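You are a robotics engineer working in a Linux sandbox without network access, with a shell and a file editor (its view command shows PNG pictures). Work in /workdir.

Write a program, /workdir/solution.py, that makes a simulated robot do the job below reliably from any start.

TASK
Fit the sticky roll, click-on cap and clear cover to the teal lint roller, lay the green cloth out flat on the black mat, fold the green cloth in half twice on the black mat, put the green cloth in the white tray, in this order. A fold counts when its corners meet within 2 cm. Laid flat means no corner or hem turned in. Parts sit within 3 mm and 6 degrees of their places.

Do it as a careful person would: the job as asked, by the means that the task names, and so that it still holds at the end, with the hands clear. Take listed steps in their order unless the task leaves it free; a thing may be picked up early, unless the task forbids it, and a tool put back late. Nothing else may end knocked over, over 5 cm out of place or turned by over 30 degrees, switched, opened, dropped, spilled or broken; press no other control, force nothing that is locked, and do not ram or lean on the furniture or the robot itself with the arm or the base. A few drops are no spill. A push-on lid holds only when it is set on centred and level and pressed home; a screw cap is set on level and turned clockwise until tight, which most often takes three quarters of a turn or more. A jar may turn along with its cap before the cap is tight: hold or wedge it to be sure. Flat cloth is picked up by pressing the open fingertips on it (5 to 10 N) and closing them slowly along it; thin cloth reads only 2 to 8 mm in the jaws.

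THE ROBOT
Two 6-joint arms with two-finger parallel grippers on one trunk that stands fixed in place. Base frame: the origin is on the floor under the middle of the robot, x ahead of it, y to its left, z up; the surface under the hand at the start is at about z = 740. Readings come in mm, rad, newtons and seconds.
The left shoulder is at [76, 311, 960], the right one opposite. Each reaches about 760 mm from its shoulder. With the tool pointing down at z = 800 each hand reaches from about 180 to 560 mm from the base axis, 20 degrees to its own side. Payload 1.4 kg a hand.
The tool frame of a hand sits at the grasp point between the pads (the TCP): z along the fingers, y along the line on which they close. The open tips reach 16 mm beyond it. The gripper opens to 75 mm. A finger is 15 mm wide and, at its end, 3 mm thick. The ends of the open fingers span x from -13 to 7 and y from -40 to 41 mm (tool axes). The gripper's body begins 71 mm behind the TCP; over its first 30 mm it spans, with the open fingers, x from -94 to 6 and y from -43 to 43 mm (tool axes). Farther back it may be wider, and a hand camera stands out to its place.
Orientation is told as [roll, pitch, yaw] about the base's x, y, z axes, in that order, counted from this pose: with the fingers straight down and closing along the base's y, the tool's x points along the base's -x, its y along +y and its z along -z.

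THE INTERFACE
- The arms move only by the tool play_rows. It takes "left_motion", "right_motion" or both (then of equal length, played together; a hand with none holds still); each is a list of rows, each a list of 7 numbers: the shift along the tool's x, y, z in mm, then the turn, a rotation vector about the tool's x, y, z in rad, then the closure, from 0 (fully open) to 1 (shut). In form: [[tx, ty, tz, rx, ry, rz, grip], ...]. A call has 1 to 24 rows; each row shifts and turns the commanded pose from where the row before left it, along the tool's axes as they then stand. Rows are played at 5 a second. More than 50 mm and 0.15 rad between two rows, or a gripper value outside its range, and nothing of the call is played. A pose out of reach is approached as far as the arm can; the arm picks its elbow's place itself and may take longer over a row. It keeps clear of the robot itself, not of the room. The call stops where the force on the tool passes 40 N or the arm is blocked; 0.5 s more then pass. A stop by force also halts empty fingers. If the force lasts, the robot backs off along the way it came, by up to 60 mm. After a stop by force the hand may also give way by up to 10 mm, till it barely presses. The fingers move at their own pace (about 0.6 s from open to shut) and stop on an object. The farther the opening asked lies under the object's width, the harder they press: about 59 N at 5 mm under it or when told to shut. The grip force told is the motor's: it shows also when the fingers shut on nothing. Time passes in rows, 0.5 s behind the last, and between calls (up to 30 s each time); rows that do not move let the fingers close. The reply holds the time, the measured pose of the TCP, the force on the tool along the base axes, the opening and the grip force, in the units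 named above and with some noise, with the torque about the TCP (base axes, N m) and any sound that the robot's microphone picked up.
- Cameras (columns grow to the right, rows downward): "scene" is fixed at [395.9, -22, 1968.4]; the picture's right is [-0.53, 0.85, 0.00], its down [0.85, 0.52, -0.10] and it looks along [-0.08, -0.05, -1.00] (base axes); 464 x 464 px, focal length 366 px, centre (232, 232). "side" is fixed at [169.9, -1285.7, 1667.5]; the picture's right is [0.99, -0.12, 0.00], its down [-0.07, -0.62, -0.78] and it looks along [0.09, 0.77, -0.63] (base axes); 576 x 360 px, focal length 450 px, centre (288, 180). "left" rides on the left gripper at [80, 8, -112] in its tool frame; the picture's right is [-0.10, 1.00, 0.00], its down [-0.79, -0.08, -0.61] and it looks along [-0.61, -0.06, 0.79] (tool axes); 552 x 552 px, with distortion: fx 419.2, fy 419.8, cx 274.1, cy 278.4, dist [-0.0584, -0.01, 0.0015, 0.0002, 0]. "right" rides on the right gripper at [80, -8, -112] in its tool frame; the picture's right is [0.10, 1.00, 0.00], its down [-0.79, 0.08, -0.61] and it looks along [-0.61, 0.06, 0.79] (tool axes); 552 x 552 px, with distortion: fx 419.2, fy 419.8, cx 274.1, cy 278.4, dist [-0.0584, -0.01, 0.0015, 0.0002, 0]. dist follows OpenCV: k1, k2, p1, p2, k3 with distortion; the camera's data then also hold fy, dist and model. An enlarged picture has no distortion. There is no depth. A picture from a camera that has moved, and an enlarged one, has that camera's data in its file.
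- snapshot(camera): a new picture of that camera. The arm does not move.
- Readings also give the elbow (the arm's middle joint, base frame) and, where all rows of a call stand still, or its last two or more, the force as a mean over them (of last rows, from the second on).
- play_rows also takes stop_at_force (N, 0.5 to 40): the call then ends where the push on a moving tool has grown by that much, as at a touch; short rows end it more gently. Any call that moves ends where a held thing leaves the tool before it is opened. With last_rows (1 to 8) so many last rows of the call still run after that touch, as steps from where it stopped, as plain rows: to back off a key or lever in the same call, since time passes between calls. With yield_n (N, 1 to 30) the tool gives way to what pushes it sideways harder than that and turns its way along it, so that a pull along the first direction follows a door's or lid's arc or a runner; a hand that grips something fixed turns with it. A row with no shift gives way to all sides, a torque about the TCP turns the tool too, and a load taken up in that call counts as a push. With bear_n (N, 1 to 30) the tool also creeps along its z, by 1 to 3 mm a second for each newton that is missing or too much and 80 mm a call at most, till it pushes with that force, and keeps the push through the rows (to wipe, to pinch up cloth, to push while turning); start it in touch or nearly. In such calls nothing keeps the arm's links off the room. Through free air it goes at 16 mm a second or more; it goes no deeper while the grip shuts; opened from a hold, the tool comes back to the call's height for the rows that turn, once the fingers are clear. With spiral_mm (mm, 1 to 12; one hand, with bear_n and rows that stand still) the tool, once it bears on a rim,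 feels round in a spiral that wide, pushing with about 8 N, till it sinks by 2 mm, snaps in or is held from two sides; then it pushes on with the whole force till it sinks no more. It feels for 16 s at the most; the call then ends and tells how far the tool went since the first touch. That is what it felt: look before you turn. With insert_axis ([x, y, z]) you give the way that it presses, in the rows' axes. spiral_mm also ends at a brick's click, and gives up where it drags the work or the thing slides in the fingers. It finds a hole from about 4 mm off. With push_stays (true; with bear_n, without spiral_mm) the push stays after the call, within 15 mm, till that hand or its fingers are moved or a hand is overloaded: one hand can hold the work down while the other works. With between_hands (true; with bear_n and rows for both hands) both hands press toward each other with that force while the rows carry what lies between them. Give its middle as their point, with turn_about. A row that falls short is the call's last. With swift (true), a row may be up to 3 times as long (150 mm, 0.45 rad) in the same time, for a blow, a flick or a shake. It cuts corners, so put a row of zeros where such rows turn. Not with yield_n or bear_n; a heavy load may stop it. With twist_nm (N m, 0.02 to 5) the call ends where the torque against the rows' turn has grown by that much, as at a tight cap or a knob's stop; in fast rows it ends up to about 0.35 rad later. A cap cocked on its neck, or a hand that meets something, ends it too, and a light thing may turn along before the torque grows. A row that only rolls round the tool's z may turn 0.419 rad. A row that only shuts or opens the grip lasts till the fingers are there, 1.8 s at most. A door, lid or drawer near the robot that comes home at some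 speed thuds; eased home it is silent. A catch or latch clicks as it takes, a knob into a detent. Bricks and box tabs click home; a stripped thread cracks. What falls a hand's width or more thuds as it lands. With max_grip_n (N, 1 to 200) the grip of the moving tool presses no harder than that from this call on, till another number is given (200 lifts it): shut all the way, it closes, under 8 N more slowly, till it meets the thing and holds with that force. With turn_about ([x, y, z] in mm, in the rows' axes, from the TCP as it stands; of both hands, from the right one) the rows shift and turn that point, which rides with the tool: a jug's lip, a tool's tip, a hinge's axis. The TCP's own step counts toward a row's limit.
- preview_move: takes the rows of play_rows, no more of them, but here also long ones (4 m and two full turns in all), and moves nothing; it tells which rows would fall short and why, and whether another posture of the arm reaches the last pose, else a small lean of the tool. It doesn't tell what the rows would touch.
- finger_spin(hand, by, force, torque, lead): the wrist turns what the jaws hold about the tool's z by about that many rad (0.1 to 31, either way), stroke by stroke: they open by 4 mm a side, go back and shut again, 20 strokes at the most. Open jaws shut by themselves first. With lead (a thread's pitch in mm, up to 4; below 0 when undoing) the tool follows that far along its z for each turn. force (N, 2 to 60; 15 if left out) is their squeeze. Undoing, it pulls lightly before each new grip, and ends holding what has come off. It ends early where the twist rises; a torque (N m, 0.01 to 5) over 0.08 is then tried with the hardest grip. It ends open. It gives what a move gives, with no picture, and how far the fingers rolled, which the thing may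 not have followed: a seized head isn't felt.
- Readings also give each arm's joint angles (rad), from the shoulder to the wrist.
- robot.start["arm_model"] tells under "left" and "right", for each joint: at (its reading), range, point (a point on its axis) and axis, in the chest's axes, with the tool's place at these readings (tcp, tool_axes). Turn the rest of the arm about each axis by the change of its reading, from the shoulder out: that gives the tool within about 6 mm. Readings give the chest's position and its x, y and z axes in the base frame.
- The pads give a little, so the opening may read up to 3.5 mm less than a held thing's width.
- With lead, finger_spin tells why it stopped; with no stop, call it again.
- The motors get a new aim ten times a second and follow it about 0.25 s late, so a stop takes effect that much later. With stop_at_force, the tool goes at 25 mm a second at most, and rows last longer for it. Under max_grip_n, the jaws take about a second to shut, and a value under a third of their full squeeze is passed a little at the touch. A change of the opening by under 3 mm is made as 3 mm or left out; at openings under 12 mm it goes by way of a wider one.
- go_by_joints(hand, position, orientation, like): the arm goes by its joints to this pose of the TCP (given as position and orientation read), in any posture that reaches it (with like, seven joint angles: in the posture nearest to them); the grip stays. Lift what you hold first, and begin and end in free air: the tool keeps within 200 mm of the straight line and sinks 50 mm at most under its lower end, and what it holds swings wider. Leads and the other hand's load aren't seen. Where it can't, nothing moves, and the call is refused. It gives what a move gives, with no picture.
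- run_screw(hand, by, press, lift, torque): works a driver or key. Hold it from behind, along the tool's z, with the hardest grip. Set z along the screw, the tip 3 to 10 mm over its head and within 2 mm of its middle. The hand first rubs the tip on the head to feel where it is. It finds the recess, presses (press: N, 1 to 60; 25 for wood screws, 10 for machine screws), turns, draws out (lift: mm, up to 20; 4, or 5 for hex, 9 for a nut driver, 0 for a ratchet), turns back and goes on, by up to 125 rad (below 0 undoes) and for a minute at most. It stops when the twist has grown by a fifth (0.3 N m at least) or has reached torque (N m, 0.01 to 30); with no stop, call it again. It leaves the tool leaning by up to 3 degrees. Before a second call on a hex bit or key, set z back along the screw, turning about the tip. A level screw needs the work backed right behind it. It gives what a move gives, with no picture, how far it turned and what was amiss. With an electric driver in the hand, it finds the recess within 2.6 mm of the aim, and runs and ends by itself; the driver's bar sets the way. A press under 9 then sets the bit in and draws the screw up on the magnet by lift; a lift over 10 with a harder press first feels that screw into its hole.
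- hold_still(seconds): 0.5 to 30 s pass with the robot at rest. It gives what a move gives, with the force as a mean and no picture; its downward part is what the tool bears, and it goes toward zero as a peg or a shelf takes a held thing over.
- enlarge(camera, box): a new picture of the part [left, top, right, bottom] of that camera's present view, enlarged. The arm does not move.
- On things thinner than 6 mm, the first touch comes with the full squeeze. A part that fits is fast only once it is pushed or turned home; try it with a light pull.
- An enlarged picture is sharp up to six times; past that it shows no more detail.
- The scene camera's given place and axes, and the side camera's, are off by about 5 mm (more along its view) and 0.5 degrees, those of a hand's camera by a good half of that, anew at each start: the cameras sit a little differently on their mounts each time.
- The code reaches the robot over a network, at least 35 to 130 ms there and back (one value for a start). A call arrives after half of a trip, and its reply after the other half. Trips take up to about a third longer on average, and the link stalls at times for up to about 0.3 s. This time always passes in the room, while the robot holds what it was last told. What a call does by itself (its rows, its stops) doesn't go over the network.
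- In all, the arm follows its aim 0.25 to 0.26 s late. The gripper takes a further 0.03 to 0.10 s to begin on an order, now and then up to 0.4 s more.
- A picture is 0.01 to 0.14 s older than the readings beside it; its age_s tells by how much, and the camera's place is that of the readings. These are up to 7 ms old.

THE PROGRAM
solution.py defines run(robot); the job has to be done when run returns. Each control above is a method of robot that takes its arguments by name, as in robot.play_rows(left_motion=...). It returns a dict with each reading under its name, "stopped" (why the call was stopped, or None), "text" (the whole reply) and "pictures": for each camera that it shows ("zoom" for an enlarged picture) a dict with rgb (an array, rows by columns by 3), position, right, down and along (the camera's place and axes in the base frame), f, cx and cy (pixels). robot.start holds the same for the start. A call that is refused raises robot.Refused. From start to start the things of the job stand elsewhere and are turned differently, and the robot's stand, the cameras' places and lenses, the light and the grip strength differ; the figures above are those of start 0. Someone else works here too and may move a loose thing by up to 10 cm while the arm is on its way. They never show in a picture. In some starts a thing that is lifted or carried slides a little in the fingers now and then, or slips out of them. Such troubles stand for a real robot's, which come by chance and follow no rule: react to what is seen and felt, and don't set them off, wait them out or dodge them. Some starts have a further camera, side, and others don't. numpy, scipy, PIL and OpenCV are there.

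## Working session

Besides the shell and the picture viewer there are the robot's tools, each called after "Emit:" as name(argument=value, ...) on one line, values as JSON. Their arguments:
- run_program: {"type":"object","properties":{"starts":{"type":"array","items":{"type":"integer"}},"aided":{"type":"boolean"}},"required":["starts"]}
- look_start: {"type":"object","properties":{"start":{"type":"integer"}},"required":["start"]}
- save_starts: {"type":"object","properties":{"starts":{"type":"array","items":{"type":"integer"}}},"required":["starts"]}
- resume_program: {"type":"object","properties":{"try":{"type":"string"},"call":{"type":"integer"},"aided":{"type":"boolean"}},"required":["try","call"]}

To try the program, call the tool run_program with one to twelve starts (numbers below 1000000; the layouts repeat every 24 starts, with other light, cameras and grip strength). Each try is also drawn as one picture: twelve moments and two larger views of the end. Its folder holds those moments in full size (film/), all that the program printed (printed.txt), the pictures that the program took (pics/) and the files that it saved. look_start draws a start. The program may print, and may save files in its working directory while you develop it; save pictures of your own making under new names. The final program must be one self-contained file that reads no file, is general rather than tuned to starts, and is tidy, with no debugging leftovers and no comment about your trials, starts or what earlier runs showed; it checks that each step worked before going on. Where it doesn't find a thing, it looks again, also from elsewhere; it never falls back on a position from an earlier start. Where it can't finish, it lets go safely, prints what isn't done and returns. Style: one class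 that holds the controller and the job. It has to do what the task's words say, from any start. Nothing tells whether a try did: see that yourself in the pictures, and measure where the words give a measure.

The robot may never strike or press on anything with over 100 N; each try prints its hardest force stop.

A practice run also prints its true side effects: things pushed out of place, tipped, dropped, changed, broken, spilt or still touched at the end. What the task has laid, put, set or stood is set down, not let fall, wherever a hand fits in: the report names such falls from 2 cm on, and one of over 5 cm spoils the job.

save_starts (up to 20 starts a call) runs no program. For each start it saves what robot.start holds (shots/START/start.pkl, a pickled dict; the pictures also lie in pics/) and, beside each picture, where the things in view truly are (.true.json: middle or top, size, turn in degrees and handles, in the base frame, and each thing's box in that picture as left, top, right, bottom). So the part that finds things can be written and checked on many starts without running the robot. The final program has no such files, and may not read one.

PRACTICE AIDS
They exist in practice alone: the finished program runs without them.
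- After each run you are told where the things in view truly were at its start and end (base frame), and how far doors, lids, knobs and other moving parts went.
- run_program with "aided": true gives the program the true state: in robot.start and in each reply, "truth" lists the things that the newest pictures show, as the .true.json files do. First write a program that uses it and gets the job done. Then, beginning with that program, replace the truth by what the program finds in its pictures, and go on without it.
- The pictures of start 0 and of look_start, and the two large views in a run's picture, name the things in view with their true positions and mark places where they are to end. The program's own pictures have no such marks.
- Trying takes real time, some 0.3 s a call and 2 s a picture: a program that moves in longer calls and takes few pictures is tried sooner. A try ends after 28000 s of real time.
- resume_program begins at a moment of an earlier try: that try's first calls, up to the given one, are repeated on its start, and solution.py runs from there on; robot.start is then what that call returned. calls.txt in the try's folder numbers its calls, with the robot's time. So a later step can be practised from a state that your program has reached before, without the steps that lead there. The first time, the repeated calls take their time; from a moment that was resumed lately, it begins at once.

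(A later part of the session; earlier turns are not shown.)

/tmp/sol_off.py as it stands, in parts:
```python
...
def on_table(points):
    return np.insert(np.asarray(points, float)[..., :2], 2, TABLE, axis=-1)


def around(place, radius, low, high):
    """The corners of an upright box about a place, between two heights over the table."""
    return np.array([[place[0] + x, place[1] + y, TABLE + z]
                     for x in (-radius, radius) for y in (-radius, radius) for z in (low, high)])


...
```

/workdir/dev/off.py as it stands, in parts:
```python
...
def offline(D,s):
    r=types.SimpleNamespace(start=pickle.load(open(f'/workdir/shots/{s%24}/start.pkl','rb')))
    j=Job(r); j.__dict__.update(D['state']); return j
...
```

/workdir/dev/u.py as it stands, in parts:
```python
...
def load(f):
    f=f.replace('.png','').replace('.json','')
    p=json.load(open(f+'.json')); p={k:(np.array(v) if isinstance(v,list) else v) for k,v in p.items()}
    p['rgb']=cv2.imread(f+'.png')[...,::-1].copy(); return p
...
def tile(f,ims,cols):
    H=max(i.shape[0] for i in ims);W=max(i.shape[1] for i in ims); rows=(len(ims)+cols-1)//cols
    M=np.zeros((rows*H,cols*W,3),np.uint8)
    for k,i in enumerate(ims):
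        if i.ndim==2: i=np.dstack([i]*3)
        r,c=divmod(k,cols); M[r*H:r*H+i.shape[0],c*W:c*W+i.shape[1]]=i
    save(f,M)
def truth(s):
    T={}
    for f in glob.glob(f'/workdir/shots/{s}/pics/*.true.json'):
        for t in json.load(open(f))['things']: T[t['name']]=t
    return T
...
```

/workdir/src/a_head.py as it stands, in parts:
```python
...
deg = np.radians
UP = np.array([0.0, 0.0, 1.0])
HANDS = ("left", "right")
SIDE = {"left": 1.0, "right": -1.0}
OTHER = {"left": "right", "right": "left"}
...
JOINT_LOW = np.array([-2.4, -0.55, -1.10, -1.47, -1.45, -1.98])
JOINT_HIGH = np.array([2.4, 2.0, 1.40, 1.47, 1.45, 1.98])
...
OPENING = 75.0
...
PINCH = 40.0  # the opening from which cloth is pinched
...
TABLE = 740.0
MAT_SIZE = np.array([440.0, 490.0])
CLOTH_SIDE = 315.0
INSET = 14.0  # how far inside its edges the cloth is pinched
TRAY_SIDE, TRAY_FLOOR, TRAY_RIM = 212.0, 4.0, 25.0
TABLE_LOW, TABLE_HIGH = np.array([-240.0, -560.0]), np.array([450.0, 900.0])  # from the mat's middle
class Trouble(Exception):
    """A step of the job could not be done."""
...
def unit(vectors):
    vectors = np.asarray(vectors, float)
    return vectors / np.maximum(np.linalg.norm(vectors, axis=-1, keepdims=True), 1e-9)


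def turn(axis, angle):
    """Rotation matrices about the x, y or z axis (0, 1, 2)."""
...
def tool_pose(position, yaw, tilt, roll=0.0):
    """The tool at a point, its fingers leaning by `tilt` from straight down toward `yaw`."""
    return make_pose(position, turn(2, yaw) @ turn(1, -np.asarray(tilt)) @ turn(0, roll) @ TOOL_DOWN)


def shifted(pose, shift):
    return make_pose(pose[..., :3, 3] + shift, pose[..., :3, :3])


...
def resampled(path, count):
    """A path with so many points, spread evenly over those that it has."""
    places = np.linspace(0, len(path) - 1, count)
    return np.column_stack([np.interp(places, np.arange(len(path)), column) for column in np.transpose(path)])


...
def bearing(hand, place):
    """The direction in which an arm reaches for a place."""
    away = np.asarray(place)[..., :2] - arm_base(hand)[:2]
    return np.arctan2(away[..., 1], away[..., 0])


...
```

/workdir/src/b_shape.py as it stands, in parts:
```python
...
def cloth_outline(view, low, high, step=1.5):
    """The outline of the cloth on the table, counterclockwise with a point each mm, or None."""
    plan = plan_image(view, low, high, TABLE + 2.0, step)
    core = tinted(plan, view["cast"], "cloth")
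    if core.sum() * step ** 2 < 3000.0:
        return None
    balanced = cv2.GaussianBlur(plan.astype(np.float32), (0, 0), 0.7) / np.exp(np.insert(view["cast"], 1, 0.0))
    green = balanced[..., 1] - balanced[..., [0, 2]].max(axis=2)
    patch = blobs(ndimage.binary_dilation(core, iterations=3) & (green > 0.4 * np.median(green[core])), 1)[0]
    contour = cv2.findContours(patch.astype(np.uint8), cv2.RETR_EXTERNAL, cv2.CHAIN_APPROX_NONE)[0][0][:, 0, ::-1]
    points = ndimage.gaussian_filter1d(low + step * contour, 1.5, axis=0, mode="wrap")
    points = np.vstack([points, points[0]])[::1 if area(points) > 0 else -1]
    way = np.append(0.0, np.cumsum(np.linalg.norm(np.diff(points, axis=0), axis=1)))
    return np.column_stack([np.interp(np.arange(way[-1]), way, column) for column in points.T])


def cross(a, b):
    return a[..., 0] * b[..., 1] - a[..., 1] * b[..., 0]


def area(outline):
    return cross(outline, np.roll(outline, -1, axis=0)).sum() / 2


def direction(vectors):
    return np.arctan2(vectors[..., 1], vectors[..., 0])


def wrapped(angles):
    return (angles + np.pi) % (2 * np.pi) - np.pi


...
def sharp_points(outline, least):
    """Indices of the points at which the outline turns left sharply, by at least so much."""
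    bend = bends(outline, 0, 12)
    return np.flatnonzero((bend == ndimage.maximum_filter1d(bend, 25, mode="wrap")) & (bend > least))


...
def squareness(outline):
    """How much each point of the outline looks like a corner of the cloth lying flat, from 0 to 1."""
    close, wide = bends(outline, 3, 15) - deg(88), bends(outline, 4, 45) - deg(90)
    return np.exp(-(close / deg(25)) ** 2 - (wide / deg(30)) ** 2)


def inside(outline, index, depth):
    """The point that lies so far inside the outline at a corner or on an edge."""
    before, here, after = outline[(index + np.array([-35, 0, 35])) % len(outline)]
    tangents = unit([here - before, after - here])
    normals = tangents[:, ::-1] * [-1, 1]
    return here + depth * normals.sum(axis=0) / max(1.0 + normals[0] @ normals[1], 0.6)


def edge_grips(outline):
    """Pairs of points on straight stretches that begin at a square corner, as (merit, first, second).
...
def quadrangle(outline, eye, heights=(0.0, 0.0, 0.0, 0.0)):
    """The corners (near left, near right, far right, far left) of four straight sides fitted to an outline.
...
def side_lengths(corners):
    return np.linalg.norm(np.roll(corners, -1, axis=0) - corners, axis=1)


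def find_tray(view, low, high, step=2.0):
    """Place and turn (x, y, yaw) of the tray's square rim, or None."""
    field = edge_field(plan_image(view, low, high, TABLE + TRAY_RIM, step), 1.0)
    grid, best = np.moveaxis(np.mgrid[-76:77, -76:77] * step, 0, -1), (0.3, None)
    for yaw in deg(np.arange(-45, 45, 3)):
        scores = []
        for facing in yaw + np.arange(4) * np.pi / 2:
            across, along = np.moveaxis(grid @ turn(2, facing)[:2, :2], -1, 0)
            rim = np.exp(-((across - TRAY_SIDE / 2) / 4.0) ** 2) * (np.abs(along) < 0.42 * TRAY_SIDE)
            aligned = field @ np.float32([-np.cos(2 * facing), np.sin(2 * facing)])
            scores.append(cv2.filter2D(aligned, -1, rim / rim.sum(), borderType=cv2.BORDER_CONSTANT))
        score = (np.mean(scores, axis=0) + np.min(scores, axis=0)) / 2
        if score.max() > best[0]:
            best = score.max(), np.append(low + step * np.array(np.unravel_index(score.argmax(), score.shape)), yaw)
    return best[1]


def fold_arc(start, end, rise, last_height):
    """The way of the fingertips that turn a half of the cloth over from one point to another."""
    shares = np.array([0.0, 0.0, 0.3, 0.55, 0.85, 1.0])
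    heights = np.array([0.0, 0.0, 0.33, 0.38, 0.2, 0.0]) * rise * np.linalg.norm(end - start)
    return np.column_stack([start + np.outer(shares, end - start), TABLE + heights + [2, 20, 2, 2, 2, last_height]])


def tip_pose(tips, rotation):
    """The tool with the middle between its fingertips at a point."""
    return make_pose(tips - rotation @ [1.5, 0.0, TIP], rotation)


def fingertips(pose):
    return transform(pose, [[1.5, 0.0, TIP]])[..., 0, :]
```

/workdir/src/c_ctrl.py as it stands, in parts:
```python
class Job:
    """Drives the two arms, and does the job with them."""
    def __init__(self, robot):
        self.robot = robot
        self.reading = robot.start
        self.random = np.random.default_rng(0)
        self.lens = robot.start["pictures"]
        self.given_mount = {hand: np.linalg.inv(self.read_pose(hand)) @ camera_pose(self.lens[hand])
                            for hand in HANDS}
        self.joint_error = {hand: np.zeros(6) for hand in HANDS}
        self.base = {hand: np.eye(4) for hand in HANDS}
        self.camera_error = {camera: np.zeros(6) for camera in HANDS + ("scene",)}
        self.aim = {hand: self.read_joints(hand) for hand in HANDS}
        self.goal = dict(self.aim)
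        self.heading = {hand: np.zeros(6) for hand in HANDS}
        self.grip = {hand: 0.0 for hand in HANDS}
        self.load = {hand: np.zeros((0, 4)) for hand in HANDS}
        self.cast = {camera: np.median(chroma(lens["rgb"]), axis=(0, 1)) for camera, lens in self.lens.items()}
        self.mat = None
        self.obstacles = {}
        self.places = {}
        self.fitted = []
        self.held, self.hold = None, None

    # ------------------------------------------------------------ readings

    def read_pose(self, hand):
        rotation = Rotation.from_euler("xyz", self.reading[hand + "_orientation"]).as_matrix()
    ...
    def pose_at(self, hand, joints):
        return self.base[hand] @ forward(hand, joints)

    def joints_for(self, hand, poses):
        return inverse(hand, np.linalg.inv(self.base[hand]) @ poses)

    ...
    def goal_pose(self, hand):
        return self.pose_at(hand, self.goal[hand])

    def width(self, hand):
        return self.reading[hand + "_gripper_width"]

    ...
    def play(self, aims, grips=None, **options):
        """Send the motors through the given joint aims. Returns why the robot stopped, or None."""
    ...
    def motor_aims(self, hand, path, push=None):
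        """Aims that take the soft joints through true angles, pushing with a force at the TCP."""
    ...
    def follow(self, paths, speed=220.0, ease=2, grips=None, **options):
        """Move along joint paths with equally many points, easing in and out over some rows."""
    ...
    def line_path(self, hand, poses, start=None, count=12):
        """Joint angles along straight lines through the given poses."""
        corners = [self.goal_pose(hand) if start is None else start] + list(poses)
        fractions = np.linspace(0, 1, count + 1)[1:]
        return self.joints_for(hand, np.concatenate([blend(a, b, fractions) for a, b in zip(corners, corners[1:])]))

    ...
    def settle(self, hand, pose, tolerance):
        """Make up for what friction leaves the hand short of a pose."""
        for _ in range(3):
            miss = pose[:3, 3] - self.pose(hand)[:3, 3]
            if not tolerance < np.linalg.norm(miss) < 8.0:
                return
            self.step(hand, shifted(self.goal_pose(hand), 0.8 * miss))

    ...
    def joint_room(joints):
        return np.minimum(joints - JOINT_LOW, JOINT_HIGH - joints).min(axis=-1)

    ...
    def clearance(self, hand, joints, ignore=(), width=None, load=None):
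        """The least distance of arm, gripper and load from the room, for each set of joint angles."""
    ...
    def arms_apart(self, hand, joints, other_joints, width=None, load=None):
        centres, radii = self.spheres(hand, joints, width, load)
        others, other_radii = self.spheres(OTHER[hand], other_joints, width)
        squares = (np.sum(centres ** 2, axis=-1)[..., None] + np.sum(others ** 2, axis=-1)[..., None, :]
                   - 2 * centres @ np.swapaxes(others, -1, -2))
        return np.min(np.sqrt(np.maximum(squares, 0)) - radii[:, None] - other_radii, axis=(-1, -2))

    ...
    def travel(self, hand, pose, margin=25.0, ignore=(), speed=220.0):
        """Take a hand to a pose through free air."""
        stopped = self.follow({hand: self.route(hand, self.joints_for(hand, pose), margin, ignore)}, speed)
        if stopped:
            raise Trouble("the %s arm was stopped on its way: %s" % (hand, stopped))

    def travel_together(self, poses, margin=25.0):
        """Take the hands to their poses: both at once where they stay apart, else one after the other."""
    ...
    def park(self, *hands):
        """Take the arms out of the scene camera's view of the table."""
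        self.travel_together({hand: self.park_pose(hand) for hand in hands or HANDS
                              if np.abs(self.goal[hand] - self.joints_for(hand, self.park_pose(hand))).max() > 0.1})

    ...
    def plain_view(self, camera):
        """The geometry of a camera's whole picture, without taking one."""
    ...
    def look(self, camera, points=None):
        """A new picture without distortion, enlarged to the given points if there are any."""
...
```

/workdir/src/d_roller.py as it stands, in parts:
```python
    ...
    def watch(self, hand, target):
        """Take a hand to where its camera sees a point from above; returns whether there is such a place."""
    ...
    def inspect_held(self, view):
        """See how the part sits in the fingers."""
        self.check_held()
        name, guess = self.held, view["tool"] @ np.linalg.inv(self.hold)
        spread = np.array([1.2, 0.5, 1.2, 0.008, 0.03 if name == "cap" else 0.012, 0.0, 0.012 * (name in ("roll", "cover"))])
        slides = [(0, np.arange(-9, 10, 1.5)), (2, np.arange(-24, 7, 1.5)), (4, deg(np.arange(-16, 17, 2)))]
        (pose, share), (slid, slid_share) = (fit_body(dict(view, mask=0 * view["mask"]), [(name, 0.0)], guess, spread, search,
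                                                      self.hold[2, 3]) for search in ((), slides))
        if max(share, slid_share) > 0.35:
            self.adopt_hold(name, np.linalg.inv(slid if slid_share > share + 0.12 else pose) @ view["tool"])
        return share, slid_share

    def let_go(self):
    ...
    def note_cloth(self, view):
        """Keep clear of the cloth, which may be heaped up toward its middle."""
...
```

```bash
cd /workdir && cat > src/e_cloth.py <<'EOF'

    # ------------------------------------------------------------ seeing cloth and tray

    def table_views(self):
        """Pictures of the table: first from the scene camera, then from the hands at several places."""
        self.park()
        yield self.look("scene")
        for hand in HANDS:
            for x, y in ((420.0, 80.0), (420.0, 330.0), (350.0, 560.0)):
                if self.watch(hand, on_table([x, SIDE[hand] * y])):
                    yield self.look(hand)
            self.park(hand)

    def see_cloth(self):
        """The outline of the cloth, seen with the arms out of the way."""
        low, high = self.mat[:2] + TABLE_LOW, self.mat[:2] + TABLE_HIGH
        for view in self.table_views():
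            outline = cloth_outline(view, low, high)
            if outline is not None:
                view = self.look(view["camera"], on_table(np.vstack([outline + shift for shift in 30.0 * SQUARE])))
                self.note_cloth(view)
                self.eye, closer = view["pose"][:3, 3], cloth_outline(view, low, high)
                return outline if closer is None else closer
        raise Trouble("the cloth is not to be seen")

    def see_tray(self):
        """Find the tray within the right arm's reach, and keep clear of its rim."""
        for view in self.table_views():
            tray = find_tray(view, np.array([170.0, -900.0]), (760.0, 100.0), 4.0)
            if tray is not None:
                view = self.look(view["camera"], around(tray, 150.0, 0.0, TRAY_RIM))
                closer = find_tray(view, tray[:2] - 130.0, tray[:2] + 130.0, 2.0)
                self.tray = tray if closer is None else closer
                rim = resampled(np.vstack([SQUARE, SQUARE[0]]), 49) * TRAY_SIDE / 2 @ turn(2, self.tray[2])[:2, :2].T
                self.obstacles["tray"] = [(*point, 3.0, TABLE + TRAY_RIM) for point in self.tray[:2] + rim]
                return
        raise Trouble("the tray is not to be seen")

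    def farthest_cloth(self, hand, near, way):
        """The point of the cloth that lies farthest along a way, as a hand's camera sees it near a place."""
        outline = cloth_outline(self.look(hand), near - 110.0, near + 110.0, 1.0)
        return None if outline is None else outline[np.argmax(outline @ way)]

    # ------------------------------------------------------------ handling the cloth

    def least_tilt(self, hand, tip, yaws, wanted):
        """For each yaw the tilt nearest to a wanted one at which the fingertips get to a point."""
        tilts = deg(np.arange(-12, 46, 4))
        joints = self.joints_for(hand, tip_pose(tip, tool_pose(np.zeros(3), yaws[:, None], tilts)[..., :3, :3]))
        return tilts[(np.minimum(self.joint_room(joints), 0.1) - 0.01 * np.abs(tilts - wanted)).argmax(axis=1)]

    def carry_paths(self, hand, tips, yaws, tilts):
        """Joint angles that take the fingertips through points, leaning outward where the reach needs it."""
        out = bearing(hand, tips)
        upright = turn(2, -out) @ tool_pose(np.zeros(3), yaws, tilts)[..., :3, :3]

        def joints(leans):
            return self.joints_for(hand, tip_pose(tips, turn(2, out) @ turn(1, -leans) @ upright))

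        leans = deg(np.arange(0, 76, 5))
        needed = leans[np.minimum(self.joint_room(joints(leans[:, None, None])), 0.07).argmax(axis=0)]
        needed[:, 1:-1] = ndimage.uniform_filter1d(ndimage.maximum_filter1d(needed, 3), 3)[:, 1:-1]
        return joints(needed)

    def carry_options(self, hand, way, turns, opening):
        """Ways to pinch at the first station of a way and to carry along it, as (cost, joint path), best first.

        A station holds the place of the fingertips and how far the hand has got with its turn, from 0 to 1.
        `turns` lists the yaws at both ends that may be used, each pair with its cost.
        """
        way = resampled(way, FINE * (len(way) - 1) + 1)
        tips, progress = way[:, :3], way[:, 3]
        first, last, costs = np.tile(turns, (2, 1)).T
        wanted = np.repeat(deg([4, 24]), len(turns))[:, None]
        low, high = self.least_tilt(hand, tips[0], first, wanted), self.least_tilt(hand, tips[-1], last, wanted)
        paths = self.carry_paths(hand, tips, first[:, None] + np.outer(last - first, progress),
                                 low[:, None] + np.outer(high - low, progress))
        level = np.abs(self.pose_at(hand, paths[:, 0])[:, 2, 1]) < 0.02
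        smooth = np.abs(np.diff(paths, axis=1)).max(axis=(1, 2)) < 0.8
        usable = level & smooth & (self.joint_room(paths).min(axis=1) > 0.02)
        costs = costs + 0.4 * (np.abs(low) + np.abs(high)) + 3.0 * np.maximum(0.0, low - deg(24))
        paths, costs = paths[usable], costs[usable]
        gaps = self.clearance(hand, paths, ("table", "cloth", "arm"), opening).min(axis=1)
        costs = costs + np.maximum(0.0, 25.0 - gaps) / 30.0
        return [(costs[i], paths[i]) for i in np.argsort(costs) if gaps[i] > 8.0]

    def plan_carry(self, ways, turns, opening=PINCH):
        """The cost and the joint paths of the best way to carry with one hand or both, or None."""
        options = [self.carry_options(hand, ways[hand], turns[hand], opening)[:10] for hand in ways]
        for pair in sorted(itertools.product(*options), key=lambda pair: sum(cost for cost, _ in pair)):
            paths = {hand: path for hand, (_, path) in zip(ways, pair)}
            if len(paths) == 1 or self.arms_apart("left", paths["left"][::2], paths["right"][::2], opening).min() > 22.0:
                return sum(cost for cost, _ in pair), paths
        return None

    @staticmethod
    def edge_turns(hand, before, after, flip):
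        """Yaws for holding an edge that turns from `before` to `after` (0 is along y), and their costs.

        The fingers best close across the edge, and must do so if the cloth is flipped over about it.
        """
        across = -SIDE[hand] * np.pi / 2
        slants = SIDE[hand] * deg(np.array([0, 15, 30, 45, -15, -30] + ([] if flip else [60, 75, 90, 105, 120])))
        endings = [(-1.0, 1.5), (-0.5, 2.2)] if flip else [(1.0, 0.5)]
        return np.vstack([np.column_stack([before + across + slants, after + across + share * slants, cost * np.abs(slants)])
                          for share, cost in endings])

    def held_point(self, hand, path, inward):
        """The point of the cloth that a pinch brings to the fingertips: that under the inner finger."""
        pose = self.pose_at(hand, path[0])
        return fingertips(pose)[:2] + PINCH / 2 * pose[:2, 1] * np.sign(pose[:2, 1] @ inward)

    def nudged(self, hand, path, shifts):
        """A joint path shifted over the table, as far as the arm reaches."""
        moved = self.joints_for(hand, shifted(self.pose_at(hand, path), np.insert(shifts, 2, 0.0, axis=-1)))
        return np.where(self.joint_room(moved)[:, None] > -0.05, moved, path)

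    def set_grips(self, hands, widths, **options):
        self.play({hand: [self.aim[hand]] * len(widths) for hand in hands},
                  {hand: 1.0 - np.asarray(widths) / OPENING for hand in hands}, **options)

    def touch_down(self, poses, force):
        """Bring the fingertips down at these poses, and press with them."""
        self.travel_together({hand: shifted(pose, 45.0 * UP) for hand, pose in poses.items()}, 20.0)
        if self.follow({hand: self.line_path(hand, [shifted(pose, 12.0 * UP)]) for hand, pose in poses.items()}, 100.0):
            raise Trouble("a hand met something on its way to the cloth")
        misses = {hand: (pose - self.pose(hand))[:3, 3] * [1, 1, 0] for hand, pose in poses.items()}
        self.follow({hand: self.line_path(hand, [shifted(pose, 0.7 * misses[hand])]) for hand, pose in poses.items()}, 60.0)
        pushes = -force * np.outer([0.5, 1.0], UP)
        self.play({hand: self.motor_aims(hand, np.tile(self.goal[hand], (2, 1)), pushes) for hand in poses})

    def pinch(self, paths, opening=PINCH, slope=(0.0, 0.0)):
        """Press the open fingertips on the cloth where the paths begin, and close them slowly.

        The fingertips go down by `slope` in x and y, so that one reaches the table beside a pile of layers.
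        """
        lean = Rotation.from_rotvec(np.cross(UP, np.append(slope, 0.0))).as_matrix()
        poses = {hand: self.pose_at(hand, path[0]) for hand, path in paths.items()}
        self.set_grips(paths, [opening], max_grip_n=200)
        self.touch_down({hand: tip_pose(fingertips(pose), lean @ pose[:3, :3]) for hand, pose in poses.items()}, 7.0)
        self.set_grips(paths, [0.0], max_grip_n=50)
        if not all(self.holds_cloth(hand) for hand in paths):
            raise Trouble("the fingers missed the cloth")

    def holds_cloth(self, hand):
        return self.grip[hand] > 0.99 and self.width(hand) > 1.0

    def carry(self, paths, first, last, speed):
        """Carry the cloth from one station of the paths to another."""
        stopped = self.follow({hand: path[FINE * first + 1:FINE * last + 1] for hand, path in paths.items()}, speed, 4)
        if stopped or not all(self.holds_cloth(hand) for hand in paths):
            raise Trouble("the cloth could not be carried: %s" % (stopped or "it slipped out of the fingers"))

    def release(self, hands, opening=PINCH):
        """Open the fingers slowly and lift them off the cloth."""
        self.set_grips(hands, [15.0, opening])
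        paths = {hand: self.line_path(hand, [shifted(self.goal_pose(hand), 55.0 * UP)]) for hand in hands}
        self.follow({hand: np.clip(path, JOINT_LOW, JOINT_HIGH) for hand, path in paths.items()}, 100.0)

    def put_cloth_down(self):
        """After trouble, lay down what is still held of the cloth, and open both hands."""
        shut = sorted((hand for hand in HANDS if self.grip[hand] > 0.99), key=self.holds_cloth)
        for hand in shut:
            if hand == shut[-1] and self.holds_cloth(hand) and self.pose(hand)[2, 3] > TABLE + 60.0:
                self.park(OTHER[hand])
                place = np.array([self.mat[0] - 60.0, self.mat[1] + 40.0, TABLE + 30.0])
                self.travel(hand, tool_pose(place, bearing(hand, place), deg(30)), ignore=("cloth",), speed=150.0)
            self.release([hand])

    # ------------------------------------------------------------ spreading the cloth

    def plan_drag(self, hand, point, middle):
        """A way to lift the cloth by one point, and to draw it out across the mat."""
        x, y = max(self.mat[0] - 70.0, 400.0), max(self.mat[1] - 170.0, -250.0)
        places = [[*point, 2], [*point, 30], [*middle, 160], [*middle, 410],
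                  [x, y, 410], [x, y + 110, 330], [x, y + 400, 25], [x, y + 420, 5]]
        way = np.column_stack([places + TABLE * UP, [0, 0, 0.2, 0.5, 1, 1, 1, 1]])
        slants = deg(np.arange(-90, 91, 15))
        turns = np.column_stack([bearing(hand, point) + slants, bearing(hand, places[-1]) + slants, np.abs(slants)])
        return self.plan_carry({hand: way}, {hand: turns})

    def draw_out(self, outline, anywhere):
        """Lift the cloth by an outlying corner, or by any point well inside it, and draw it out across the mat."""
        middle, tips = outline.mean(axis=0), sharp_points(outline, deg(30))
        merits = np.linalg.norm(outline[tips] - middle, axis=1) * (1.0 + 0.3 * squareness(outline)[tips])
        merits *= self.random.uniform(0.9, 1.0, len(tips)) * [self.novelty(outline[tip]) for tip in tips]
        corners = [inside(outline, tip, 18.0) for tip in tips[np.argsort(-merits)]]
        inner = [(middle + outline[index]) / 2 for index in self.random.integers(len(outline), size=12)]
        for point in inner + corners if anywhere else corners + inner:
            plans = [plan for plan in (self.plan_drag(hand, point, middle) for hand in HANDS) if plan]
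            if plans:
                paths = min(plans, key=lambda plan: plan[0])[1]
                self.tried = [point]
                self.pinch(paths)
                self.carry(paths, 0, 4, 220.0)
                self.carry(paths, 4, 7, 180.0)
                self.tried = [fingertips(self.pose(hand))[:2] for hand in paths]
                return self.release(paths)
        raise Trouble("the cloth is out of reach")

    def novelty(self, point):
        """Less than 1 for a point at which the cloth was held last."""
        return 0.7 if any(np.linalg.norm(point - tried) < 60.0 for tried in self.tried) else 1.0

    def plan_lay(self, left, right, flip):
        """A way to hang the cloth from two points of an edge, and to lay it out on the mat toward the robot."""
        swing = wrapped(np.pi / 2 - direction(left - right))
        if abs(swing) > deg(125):
            return None
        x, y = max(self.mat[0] - MAT_SIZE[0] / 2 + 24.0, 260.0), np.clip(0.0, self.mat[1] - 72.0, self.mat[1] + 72.0)
        middle = (left + right) / 2
        way = np.array([[*middle, 2, 0], [*middle, 30, 0], [*(middle + [480.0, y]) / 2, 335, 0.6]]
                       + [[x + ahead, y, height, 1] for ahead, height in LAYING]) + [0, 0, TABLE, 0]
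        angles = np.pi / 2 + swing * (way[:, 3] - 1.0)
        halves = np.linalg.norm(left - right) / 2 * np.column_stack([np.cos(angles), np.sin(angles), np.zeros((len(way), 2))])
        plan = self.plan_carry({hand: way + SIDE[hand] * halves for hand in HANDS},
                               {hand: self.edge_turns(hand, -swing, 0.0, flip) for hand in HANDS})
        return plan and (plan[0] + 0.3 * abs(swing), plan[1])

    def lay_out(self, outline):
        """Hang the cloth from the likeliest stretch of its hem and lay it out; returns whether there is one."""
        grips = [(merit * self.random.uniform(0.85, 1.0) * np.sqrt(self.novelty(first) * self.novelty(second)), first, second)
                 for merit, first, second in edge_grips(outline) if merit > 0.2]
        choices = []
        for merit, first, second in sorted(grips, key=lambda grip: -grip[0])[:5]:
            plans = [self.plan_lay(first, second, False), self.plan_lay(second, first, True)]
            choices += [(merit * np.exp(-0.1 * plan[0]), plan[1], first, second) for plan in plans if plan]
        if not choices:
            return False
        _, paths, *self.tried = max(choices, key=lambda choice: choice[0])
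        inward = (self.tried[1] - self.tried[0])[::-1] * [-1, 1]
        tips = {hand: fingertips(self.pose_at(hand, path))[:, :2] for hand, path in paths.items()}
        for hand in HANDS:
            toward = unit(tips[OTHER[hand]] - tips[hand])
            gathered = (self.held_point(hand, paths[hand], inward) - tips[hand][0]) @ toward[0]
            paths[hand][1:] = self.nudged(hand, paths[hand][1:], gathered * toward[1:])
        self.pinch(paths)
        self.carry(paths, 0, 3, 190.0)
        self.carry(paths, 3, 9, 70.0)
        self.carry(paths, 9, 11, 150.0)
        self.tried = [fingertips(self.pose(hand))[:2] for hand in paths]
        self.release(paths)
        return True

    def on_mat(self, points):
        return np.all(np.abs((points - self.mat[:2]) @ turn(2, self.mat[2])[:2, :2]) < MAT_SIZE / 2)

    def spread(self):
        """Lay the cloth out flat on the mat, where it can be folded. Returns its corners."""
        for attempt in range(18):
            try:
                outline = self.see_cloth()
                corners, stray = quadrangle(outline, self.eye)
                flat = stray < 9.5 and np.abs(side_lengths(corners) - CLOTH_SIDE).max() < 10.0
                if flat and self.on_mat(corners) and self.plan_first_fold(corners):
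                    return corners
                share = area(outline) / CLOTH_SIDE ** 2
                tangled = (stray < 15.0 and share < 0.6) or (attempt % 7 == 6 and not flat)
                if tangled or share < 0.45 or not self.lay_out(outline):
                    self.draw_out(outline, tangled)
            except Trouble as trouble:
                print("Trouble:", trouble)
                self.put_cloth_down()
        raise Trouble("the cloth could not be laid flat")

    # ------------------------------------------------------------ folding the cloth

    def plan_first_fold(self, corners):
        """Joint paths that bring the far corners of the flat cloth onto the near ones, or None."""
        ahead, leftward = cloth_axes(corners)
        ways = {hand: fold_arc(corners[far] - INSET * (ahead + SIDE[hand] * leftward),
                               corners[near] + (INSET + PINCH / 2) * ahead - INSET * SIDE[hand] * leftward, 1.0, 10.0)
                for hand, near, far in (("left", 0, 3), ("right", 1, 2))}
        yaw = direction(ahead)
        plan = self.plan_carry(ways, {hand: self.edge_turns(hand, yaw, yaw, True) for hand in HANDS})
        return plan and plan[1]

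    def land(self, paths, targets):
        """Carry the cloth down the last stretch of a fold, so that the fingertips end at these places."""
        shares = np.clip((np.arange(5 * FINE + 1) - 4 * FINE) / (FINE / 2), 0.0, 1.0)
        shifts = {hand: targets[hand] - fingertips(self.pose_at(hand, path[-1]))[:2] for hand, path in paths.items()}
        self.carry({hand: self.nudged(hand, path, np.outer(shares, shifts[hand])) for hand, path in paths.items()}, 4, 5, 100.0)
        for hand in paths:
            self.settle(hand, shifted(self.pose(hand), np.append(targets[hand] - fingertips(self.pose(hand))[:2], 0.0)), 2.0)
        self.release(paths)

    def first_fold(self, corners):
        """Fold the far half of the cloth onto the near one with both hands. Returns the new corners."""
        paths, (ahead, leftward) = self.plan_first_fold(corners), cloth_axes(corners)
        held = {hand: np.array([ahead, leftward]) @ (self.held_point(hand, paths[hand], -ahead) - corners[far])
                for hand, far in zip(HANDS, (3, 2))}
        self.pinch(paths)
        self.carry(paths, 0, 4, 120.0)
        lower = [self.farthest_cloth(hand, corner, SIDE[hand] * leftward - ahead) for hand, corner in zip(HANDS, corners)]
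        if any(corner is None for corner in lower) or abs(np.linalg.norm(lower[0] - lower[1]) - CLOTH_SIDE) > 20.0:
            raise Trouble("the lower half of the cloth does not lie flat")
        leftward = unit(lower[0] - lower[1])
        ahead = leftward[::-1] * [1, -1]
        self.land(paths, {hand: corner + held[hand] @ [-ahead, leftward] for hand, corner in zip(HANDS, lower)})
        corners, stray = quadrangle(self.see_cloth(), self.eye, (3.0, 5.0, 12.0, 5.0))
        lengths = side_lengths(corners)
        if stray > 12.0 or lengths[0] > CLOTH_SIDE + 10.0 or np.abs(lengths[1::2] - 152.0).max() > 9.0:
            raise Trouble("the corners do not meet after the first fold")
        return corners

    def second_fold(self, corners):
        """Fold the left half of the cloth onto the right one. Returns the new corners."""
        ahead, leftward = cloth_axes(corners)
        start, end = (corners[near] + 0.45 * (corners[far] - corners[near]) for near, far in ((0, 3), (1, 2)))
        way, yaw = fold_arc(start - INSET * leftward, end + SPRING * leftward, 1.1, 16.0), direction(ahead)
        plan = self.plan_carry({"right": way}, {"right": np.array([[yaw, yaw, 0.0]])})
        if plan is None:
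            raise Trouble("the folded cloth is out of reach")
        self.pinch(plan[1], slope=0.1 * leftward)
        self.carry(plan[1], 0, 4, 120.0)
        edge = self.farthest_cloth("right", end, -leftward)
        if edge is None:
            raise Trouble("the lower half of the cloth is not to be seen")
        self.land(plan[1], {"right": end + (SPRING + (edge - end) @ leftward) * leftward})
        corners, stray = quadrangle(self.see_cloth(), self.eye, (4.0, 5.0, 16.0, 16.0))
        if stray > 12.0 or np.abs(side_lengths(corners) - 154.0).max() > 12.0:
            raise Trouble("the corners do not meet after the second fold")
        return corners

    def stow(self, corners):
        """Take the folded cloth where its four corners lie, and lay it into the tray.

        Both fingertips stand on the mat beside the corners, so that they sweep up every layer.
        """
        self.see_tray()
        depth, inward = 29.0, unit(np.sum(cloth_axes(corners), axis=0))
        diagonal = np.linalg.norm(corners[3] - corners[1])
        start, hanging, yaw = corners[1] + depth * inward, diagonal - depth, self.tray[2] + np.pi / 4
        back = np.array([np.cos(yaw), np.sin(yaw)])
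        end = self.tray[:2] - (diagonal / 2 - depth + 8.0) * back
        way = np.array([[*start, 2, 0], [*start, 25, 0], [*(start + 0.5 * hanging * inward), 0.6 * hanging, 0],
                        [*(start + 0.7 * hanging * inward), hanging + 50, 0], [*(end + 0.95 * hanging * back), hanging + 50, 1],
                        [*(end + 0.9 * hanging * back), hanging + 5, 1], [*(end + 0.6 * hanging * back), 0.75 * hanging, 1],
                        [*(end + 15.0 * back), 40, 1], [*end, TRAY_FLOOR + 10.0, 1]]) + [0, 0, TABLE, 0]
        plan = self.plan_carry({"right": way}, {"right": np.array([[direction(inward), yaw, 0.0]])})
        if plan is None:
            raise Trouble("the tray is out of reach")
        self.pinch(plan[1], OPENING)
        self.carry(plan[1], 0, 4, 150.0)
        self.carry(plan[1], 4, 8, 120.0)
        self.release(plan[1], 60.0)
        outline = self.see_cloth()
        corners, stray = quadrangle(outline, self.eye, (10.0, 10.0, 18.0, 18.0))
        if stray > 20.0 or np.abs(side_lengths(corners) - 152.0).max() > 22.0:
            raise Trouble("the cloth has come unfolded")
        if np.abs((corners - self.tray[:2]) @ turn(2, self.tray[2])[:2, :2]).max() > TRAY_SIDE / 2:
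            raise Trouble("the cloth is not all in the tray")

    def tidy_cloth(self):
        """Spread the cloth, fold it twice and stow it; begin anew if a step goes wrong."""
        for _ in range(6):
            corners = self.spread()
            try:
                return self.stow(self.second_fold(self.first_fold(corners)))
            except Trouble as trouble:
                print("Trouble:", trouble)
                self.put_cloth_down()
        raise Trouble("the cloth could not be folded and stowed")
EOF
python3 - <<'EOF'
p='/workdir/src/a_head.py'; s=open(p).read()
s=s.replace('''TRAY_SIDE, TRAY_FLOOR''','''SPRING = 47.0  # how far beyond the fingertips a folded end of two layers comes to lie
# Distance ahead and height of the fingertips as they lay the hanging cloth down. The way is flat
# where the lower hem touches, so that the hem trails and is not tucked under.
LAYING = ((380, 335), (380, 300), (355, 290), (330, 280), (305, 270), (280, 255), (250, 230), (35, 17), (0, 5))
FINE = 4  # points of a joint path between two stations
SQUARE = np.array([[-1.0, -1.0], [1.0, -1.0], [1.0, 1.0], [-1.0, 1.0]])
TRAY_SIDE, TRAY_FLOOR''',1)
open(p,'w').write(s)
p='/workdir/src/b_shape.py'; s=open(p).read()
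s=s.replace('''def find_tray(view, low, high, step=2.0):''','''def cloth_axes(corners):
    """The ways ahead and to the left along the sides of a quadrangle."""
    return unit([corners[2] + corners[3] - corners[0] - corners[1], corners[0] + corners[3] - corners[1] - corners[2]])


def find_tray(view, low, high, step):''')
s=s.replace('''np.mgrid[-76:77, -76:77] * step, 0, -1), (0.3, None)''','''np.mgrid[-144:145:step, -144:145:step], 0, -1), (0.2, None)''')
s=s.replace('''/ 4.0) ** 2) * (np.abs(along)''','''/ (2.0 * step)) ** 2) * (np.abs(along)''')
s=s.replace('''    return np.column_stack([start + np.outer(shares, end - start), TABLE + heights + [2, 20, 2, 2, 2, last_height]])''','''    heights += TABLE + np.array([2.0, 20.0, 2.0, 2.0, 2.0, last_height])
    return np.column_stack([start + np.outer(shares, end - start), heights, shares])''')
s=s.replace('''    if core.sum() * step ** 2 < 3000.0:''','''    if core.sum() * step ** 2 < 2000.0:''')
open(p,'w').write(s)
p='/workdir/src/c_ctrl.py'; s=open(p).read()
s=s.replace('''        self.held, self.hold = None, None
''','''        self.held, self.hold = None, None
        self.tray = None
        self.eye = None  # from where the cloth was last seen
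        self.tried = []  # where it was last held
''',1)
open(p,'w').write(s)
p='/workdir/src/d_roller.py'; s=open(p).read()
s=s.replace('''        return share, slid_share
''','')
open(p,'w').write(s)
EOF
sed -i "/^trace('inspect_held'/c\trace('inspect_held',lambda j,r,*a: say(j,'inspect',holdinfo(j.hold)))" dev/tr_asm.py
cat > dev/x.py <<'EOF'
from off import *
from u import truth
for s in range(0,24,1):
    st=pickle.load(open(f'/workdir/shots/{s}/start.pkl','rb')); j=Job(types.SimpleNamespace(start=st)); v=j.plain_view('scene'); T=truth(s); m=np.array(T['black mat']['top'][:2])
    t=time.time(); r=find_tray(v,np.array([170.,-900]),(760,100),4.); print(s,None if r is None else ((r[:2]-m-[-90,-380]).round().tolist(),round(np.degrees(r[2]))),round(time.time()-t,1),end=' | ')
print()
D=pickle.load(open('runs/027_start0/data.pkl','rb')); j=offline(D,0); j.reading=dict(j.reading)
def ori(h,q): P=j.pose_at(h,q); return np.degrees([direction(-P[:3,0]),np.arccos(-P[2,2])]).round()
for m in [(425,-205),(425,-5),(475,-205),(475,-105),(475,-5),(525,-155),(525,-55)]:
    j.mat=np.array([*m,0.]); j.obstacles={}
    x,y=max(m[0]-220+24,260)-10,np.clip(0,m[1]-72,m[1]+72); c=np.array([[x,y+157],[x,y-157],[x+315,y-157],[x+315,y+157.]]); i=c+14*np.array([[1,-1],[1,1],[-1,1],[-1,-1]])
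    t=time.time(); L=[j.plan_lay(i[a],i[b],f) for a,b,f in [(0,1,False),(3,2,True),(3,0,False),(0,3,True),(1,2,False),(2,1,True)]]; P=j.plan_first_fold(c)
    print(m,[l and round(l[0],1) for l in L],P and [(ori(h,p[0]),ori(h,p[-1])) for h,p in P.items()],round(time.time()-t,1))
EOF
python3 dev/x.py
```

```text
0 ([17.0, 17.0], 3) 2.0 | 1 ([1.0, -5.0], 0) 1.6 | 2 ([5.0, -3.0], 0) 1.7 | 3 ([9.0, 19.0], 3) 2.4 | 4 ([1.0, 23.0], 0) 2.3 | 5 ([7.0, 17.0], 0) 2.4 | 6 ([5.0, 15.0], 0) 2.5 | 7 ([7.0, 5.0], 0) 1.9 | 8 ([3.0, 13.0], 3) 2.3 | 9 ([39.0, 23.0], -3) 2.3 | 10 ([11.0, 5.0], 3) 2.5 | 11 ([19.0, 17.0], 0) 2.4 | 12 ([11.0, -3.0], -3) 2.2 | 13 ([21.0, 15.0], 0) 2.2 | 14 ([-7.0, 19.0], -3) 2.0 | 15 ([-1.0, 13.0], 0) 1.8 | 16 ([5.0, 23.0], 0) 1.8 | 17 ([-5.0, 17.0], 0) 1.7 | 18 ([1.0, -1.0], 0) 1.7 | 19 ([-5.0, 5.0], -3) 1.7 | 20 ([9.0, 9.0], 0) 1.9 | 21 ([21.0, 25.0], 0) 1.9 | 22 ([-7.0, 13.0], -3) 2.5 | 23 ([-5.0, -1.0], 0) 2.6 | 
(425, -205) [np.float64(0.1), np.float64(0.5), None, None, None, None] [(array([-90.,  28.]), array([-90.,   4.])), (array([90.,  4.]), array([90.,  4.]))] 0.6
(425, -5) [np.float64(0.1), np.float64(0.1), None, None, None, None] [(array([-90.,   4.]), array([-90.,   4.])), (array([90.,  4.]), array([90.,  4.]))] 0.8
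(475, -205) [np.float64(0.1), np.float64(0.9), np.float64(2.7), None, None, None] [(array([-75.,  28.]), array([-105.,    4.])), (array([90.,  4.]), array([90.,  4.]))] 0.6
(475, -105) [np.float64(0.1), np.float64(0.2), np.float64(2.4), None, None, None] [(array([-90.,  20.]), array([-90.,   4.])), (array([90.,  4.]), array([90.,  4.]))] 0.9
(475, -5) [np.float64(0.1), np.float64(0.2), None, None, None, None] [(array([-90.,  12.]), array([-90.,   4.])), (array([90., 12.]), array([90.,  4.]))] 0.9
(525, -155) [np.float64(0.1), np.float64(2.4), np.float64(2.4), None, None, None] [(array([-60.,  32.]), array([-120.,    4.])), (array([120.,  12.]), array([60.,  4.]))] 0.8
(525, -55) [np.float64(0.1), np.float64(2.3), np.float64(2.7), None, np.float64(2.4), None] [(array([-60.,  28.]), array([-120.,    4.])), (array([75., 32.]), array([105.,   4.]))] 1.0
```

```bash
cd /workdir && cat > dev/x.py <<'EOF'
from off import *
D=pickle.load(open('runs/027_start0/data.pkl','rb')); j=offline(D,0); j.reading=dict(j.reading)
def ori(h,q): P=j.pose_at(h,q); return np.degrees([direction(-P[:3,0]),np.arccos(-P[2,2])]).round().astype(int).tolist()
def dbg(self,ways,turns,opening=40):
    O=[self.carry_options(h,ways[h],turns[h],opening) for h in ways]; print('  n',[len(o) for o in O],[[ori(h,p[0]) for c,p in o[:4]] for h,o in zip(ways,O)])
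    if all(O):
        G=np.array([[self.arms_apart('left',a[1][::2],b[1][::2],40) for b in O[1]] for a in O[0]]); m=G.min(2); k=np.unravel_index(m.argmax(),m.shape); print('   best gap',m.max().round(),k,G[k][:8].round())
Job.plan_carry=dbg
for m in [(425,-205),(475,-5)]:
    j.mat=np.array([*m,0.]); j.obstacles={}
    x,y=max(m[0]-220+24,260)-10,np.clip(0,m[1]-72,m[1]+72); c=np.array([[x,y+157],[x,y-157],[x+315,y-157],[x+315,y+157.]]); i=c+14*np.array([[1,-1],[1,1],[-1,1],[-1,-1]])
    for a,b,f in [(3,0,False),(0,3,True),(1,2,False),(2,1,True)]: print(m,a,b,f); j.plan_lay(i[a],i[b],f)
EOF
python3 dev/x.py
```

```text
(425, -205) 3 0 False
  n [0, 1] [[], [[-45, 4]]]
(425, -205) 0 3 True
  n [1, 0] [[[45, 4]], []]
(425, -205) 1 2 False
  n [0, 0] [[], []]
(425, -205) 2 1 True
  n [0, 1] [[], [[-45, 4]]]
(475, -5) 3 0 False
  n [2, 5] [[[-120, 4], [-60, 12]], [[-45, 4], [30, 4], [-30, 4], [15, 4]]]
   best gap 5.0 (np.int64(1), np.int64(0)) [  8.   5.  25.  79. 184. 187. 194. 194.]
(475, -5) 0 3 True
  n [11, 0] [[[0, 4], [0, 4], [15, 4], [-15, 4]], []]
(475, -5) 1 2 False
  n [5, 2] [[[45, 4], [-30, 4], [30, 4], [-15, 4]], [[120, 4], [60, 12]]]
   best gap 8.0 (np.int64(0), np.int64(1)) [ 11.   8.  28.  81. 184. 190. 196. 195.]
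(475, -5) 2 1 True
  n [0, 11] [[], [[0, 4], [0, 4], [15, 4], [-15, 4]]]
```

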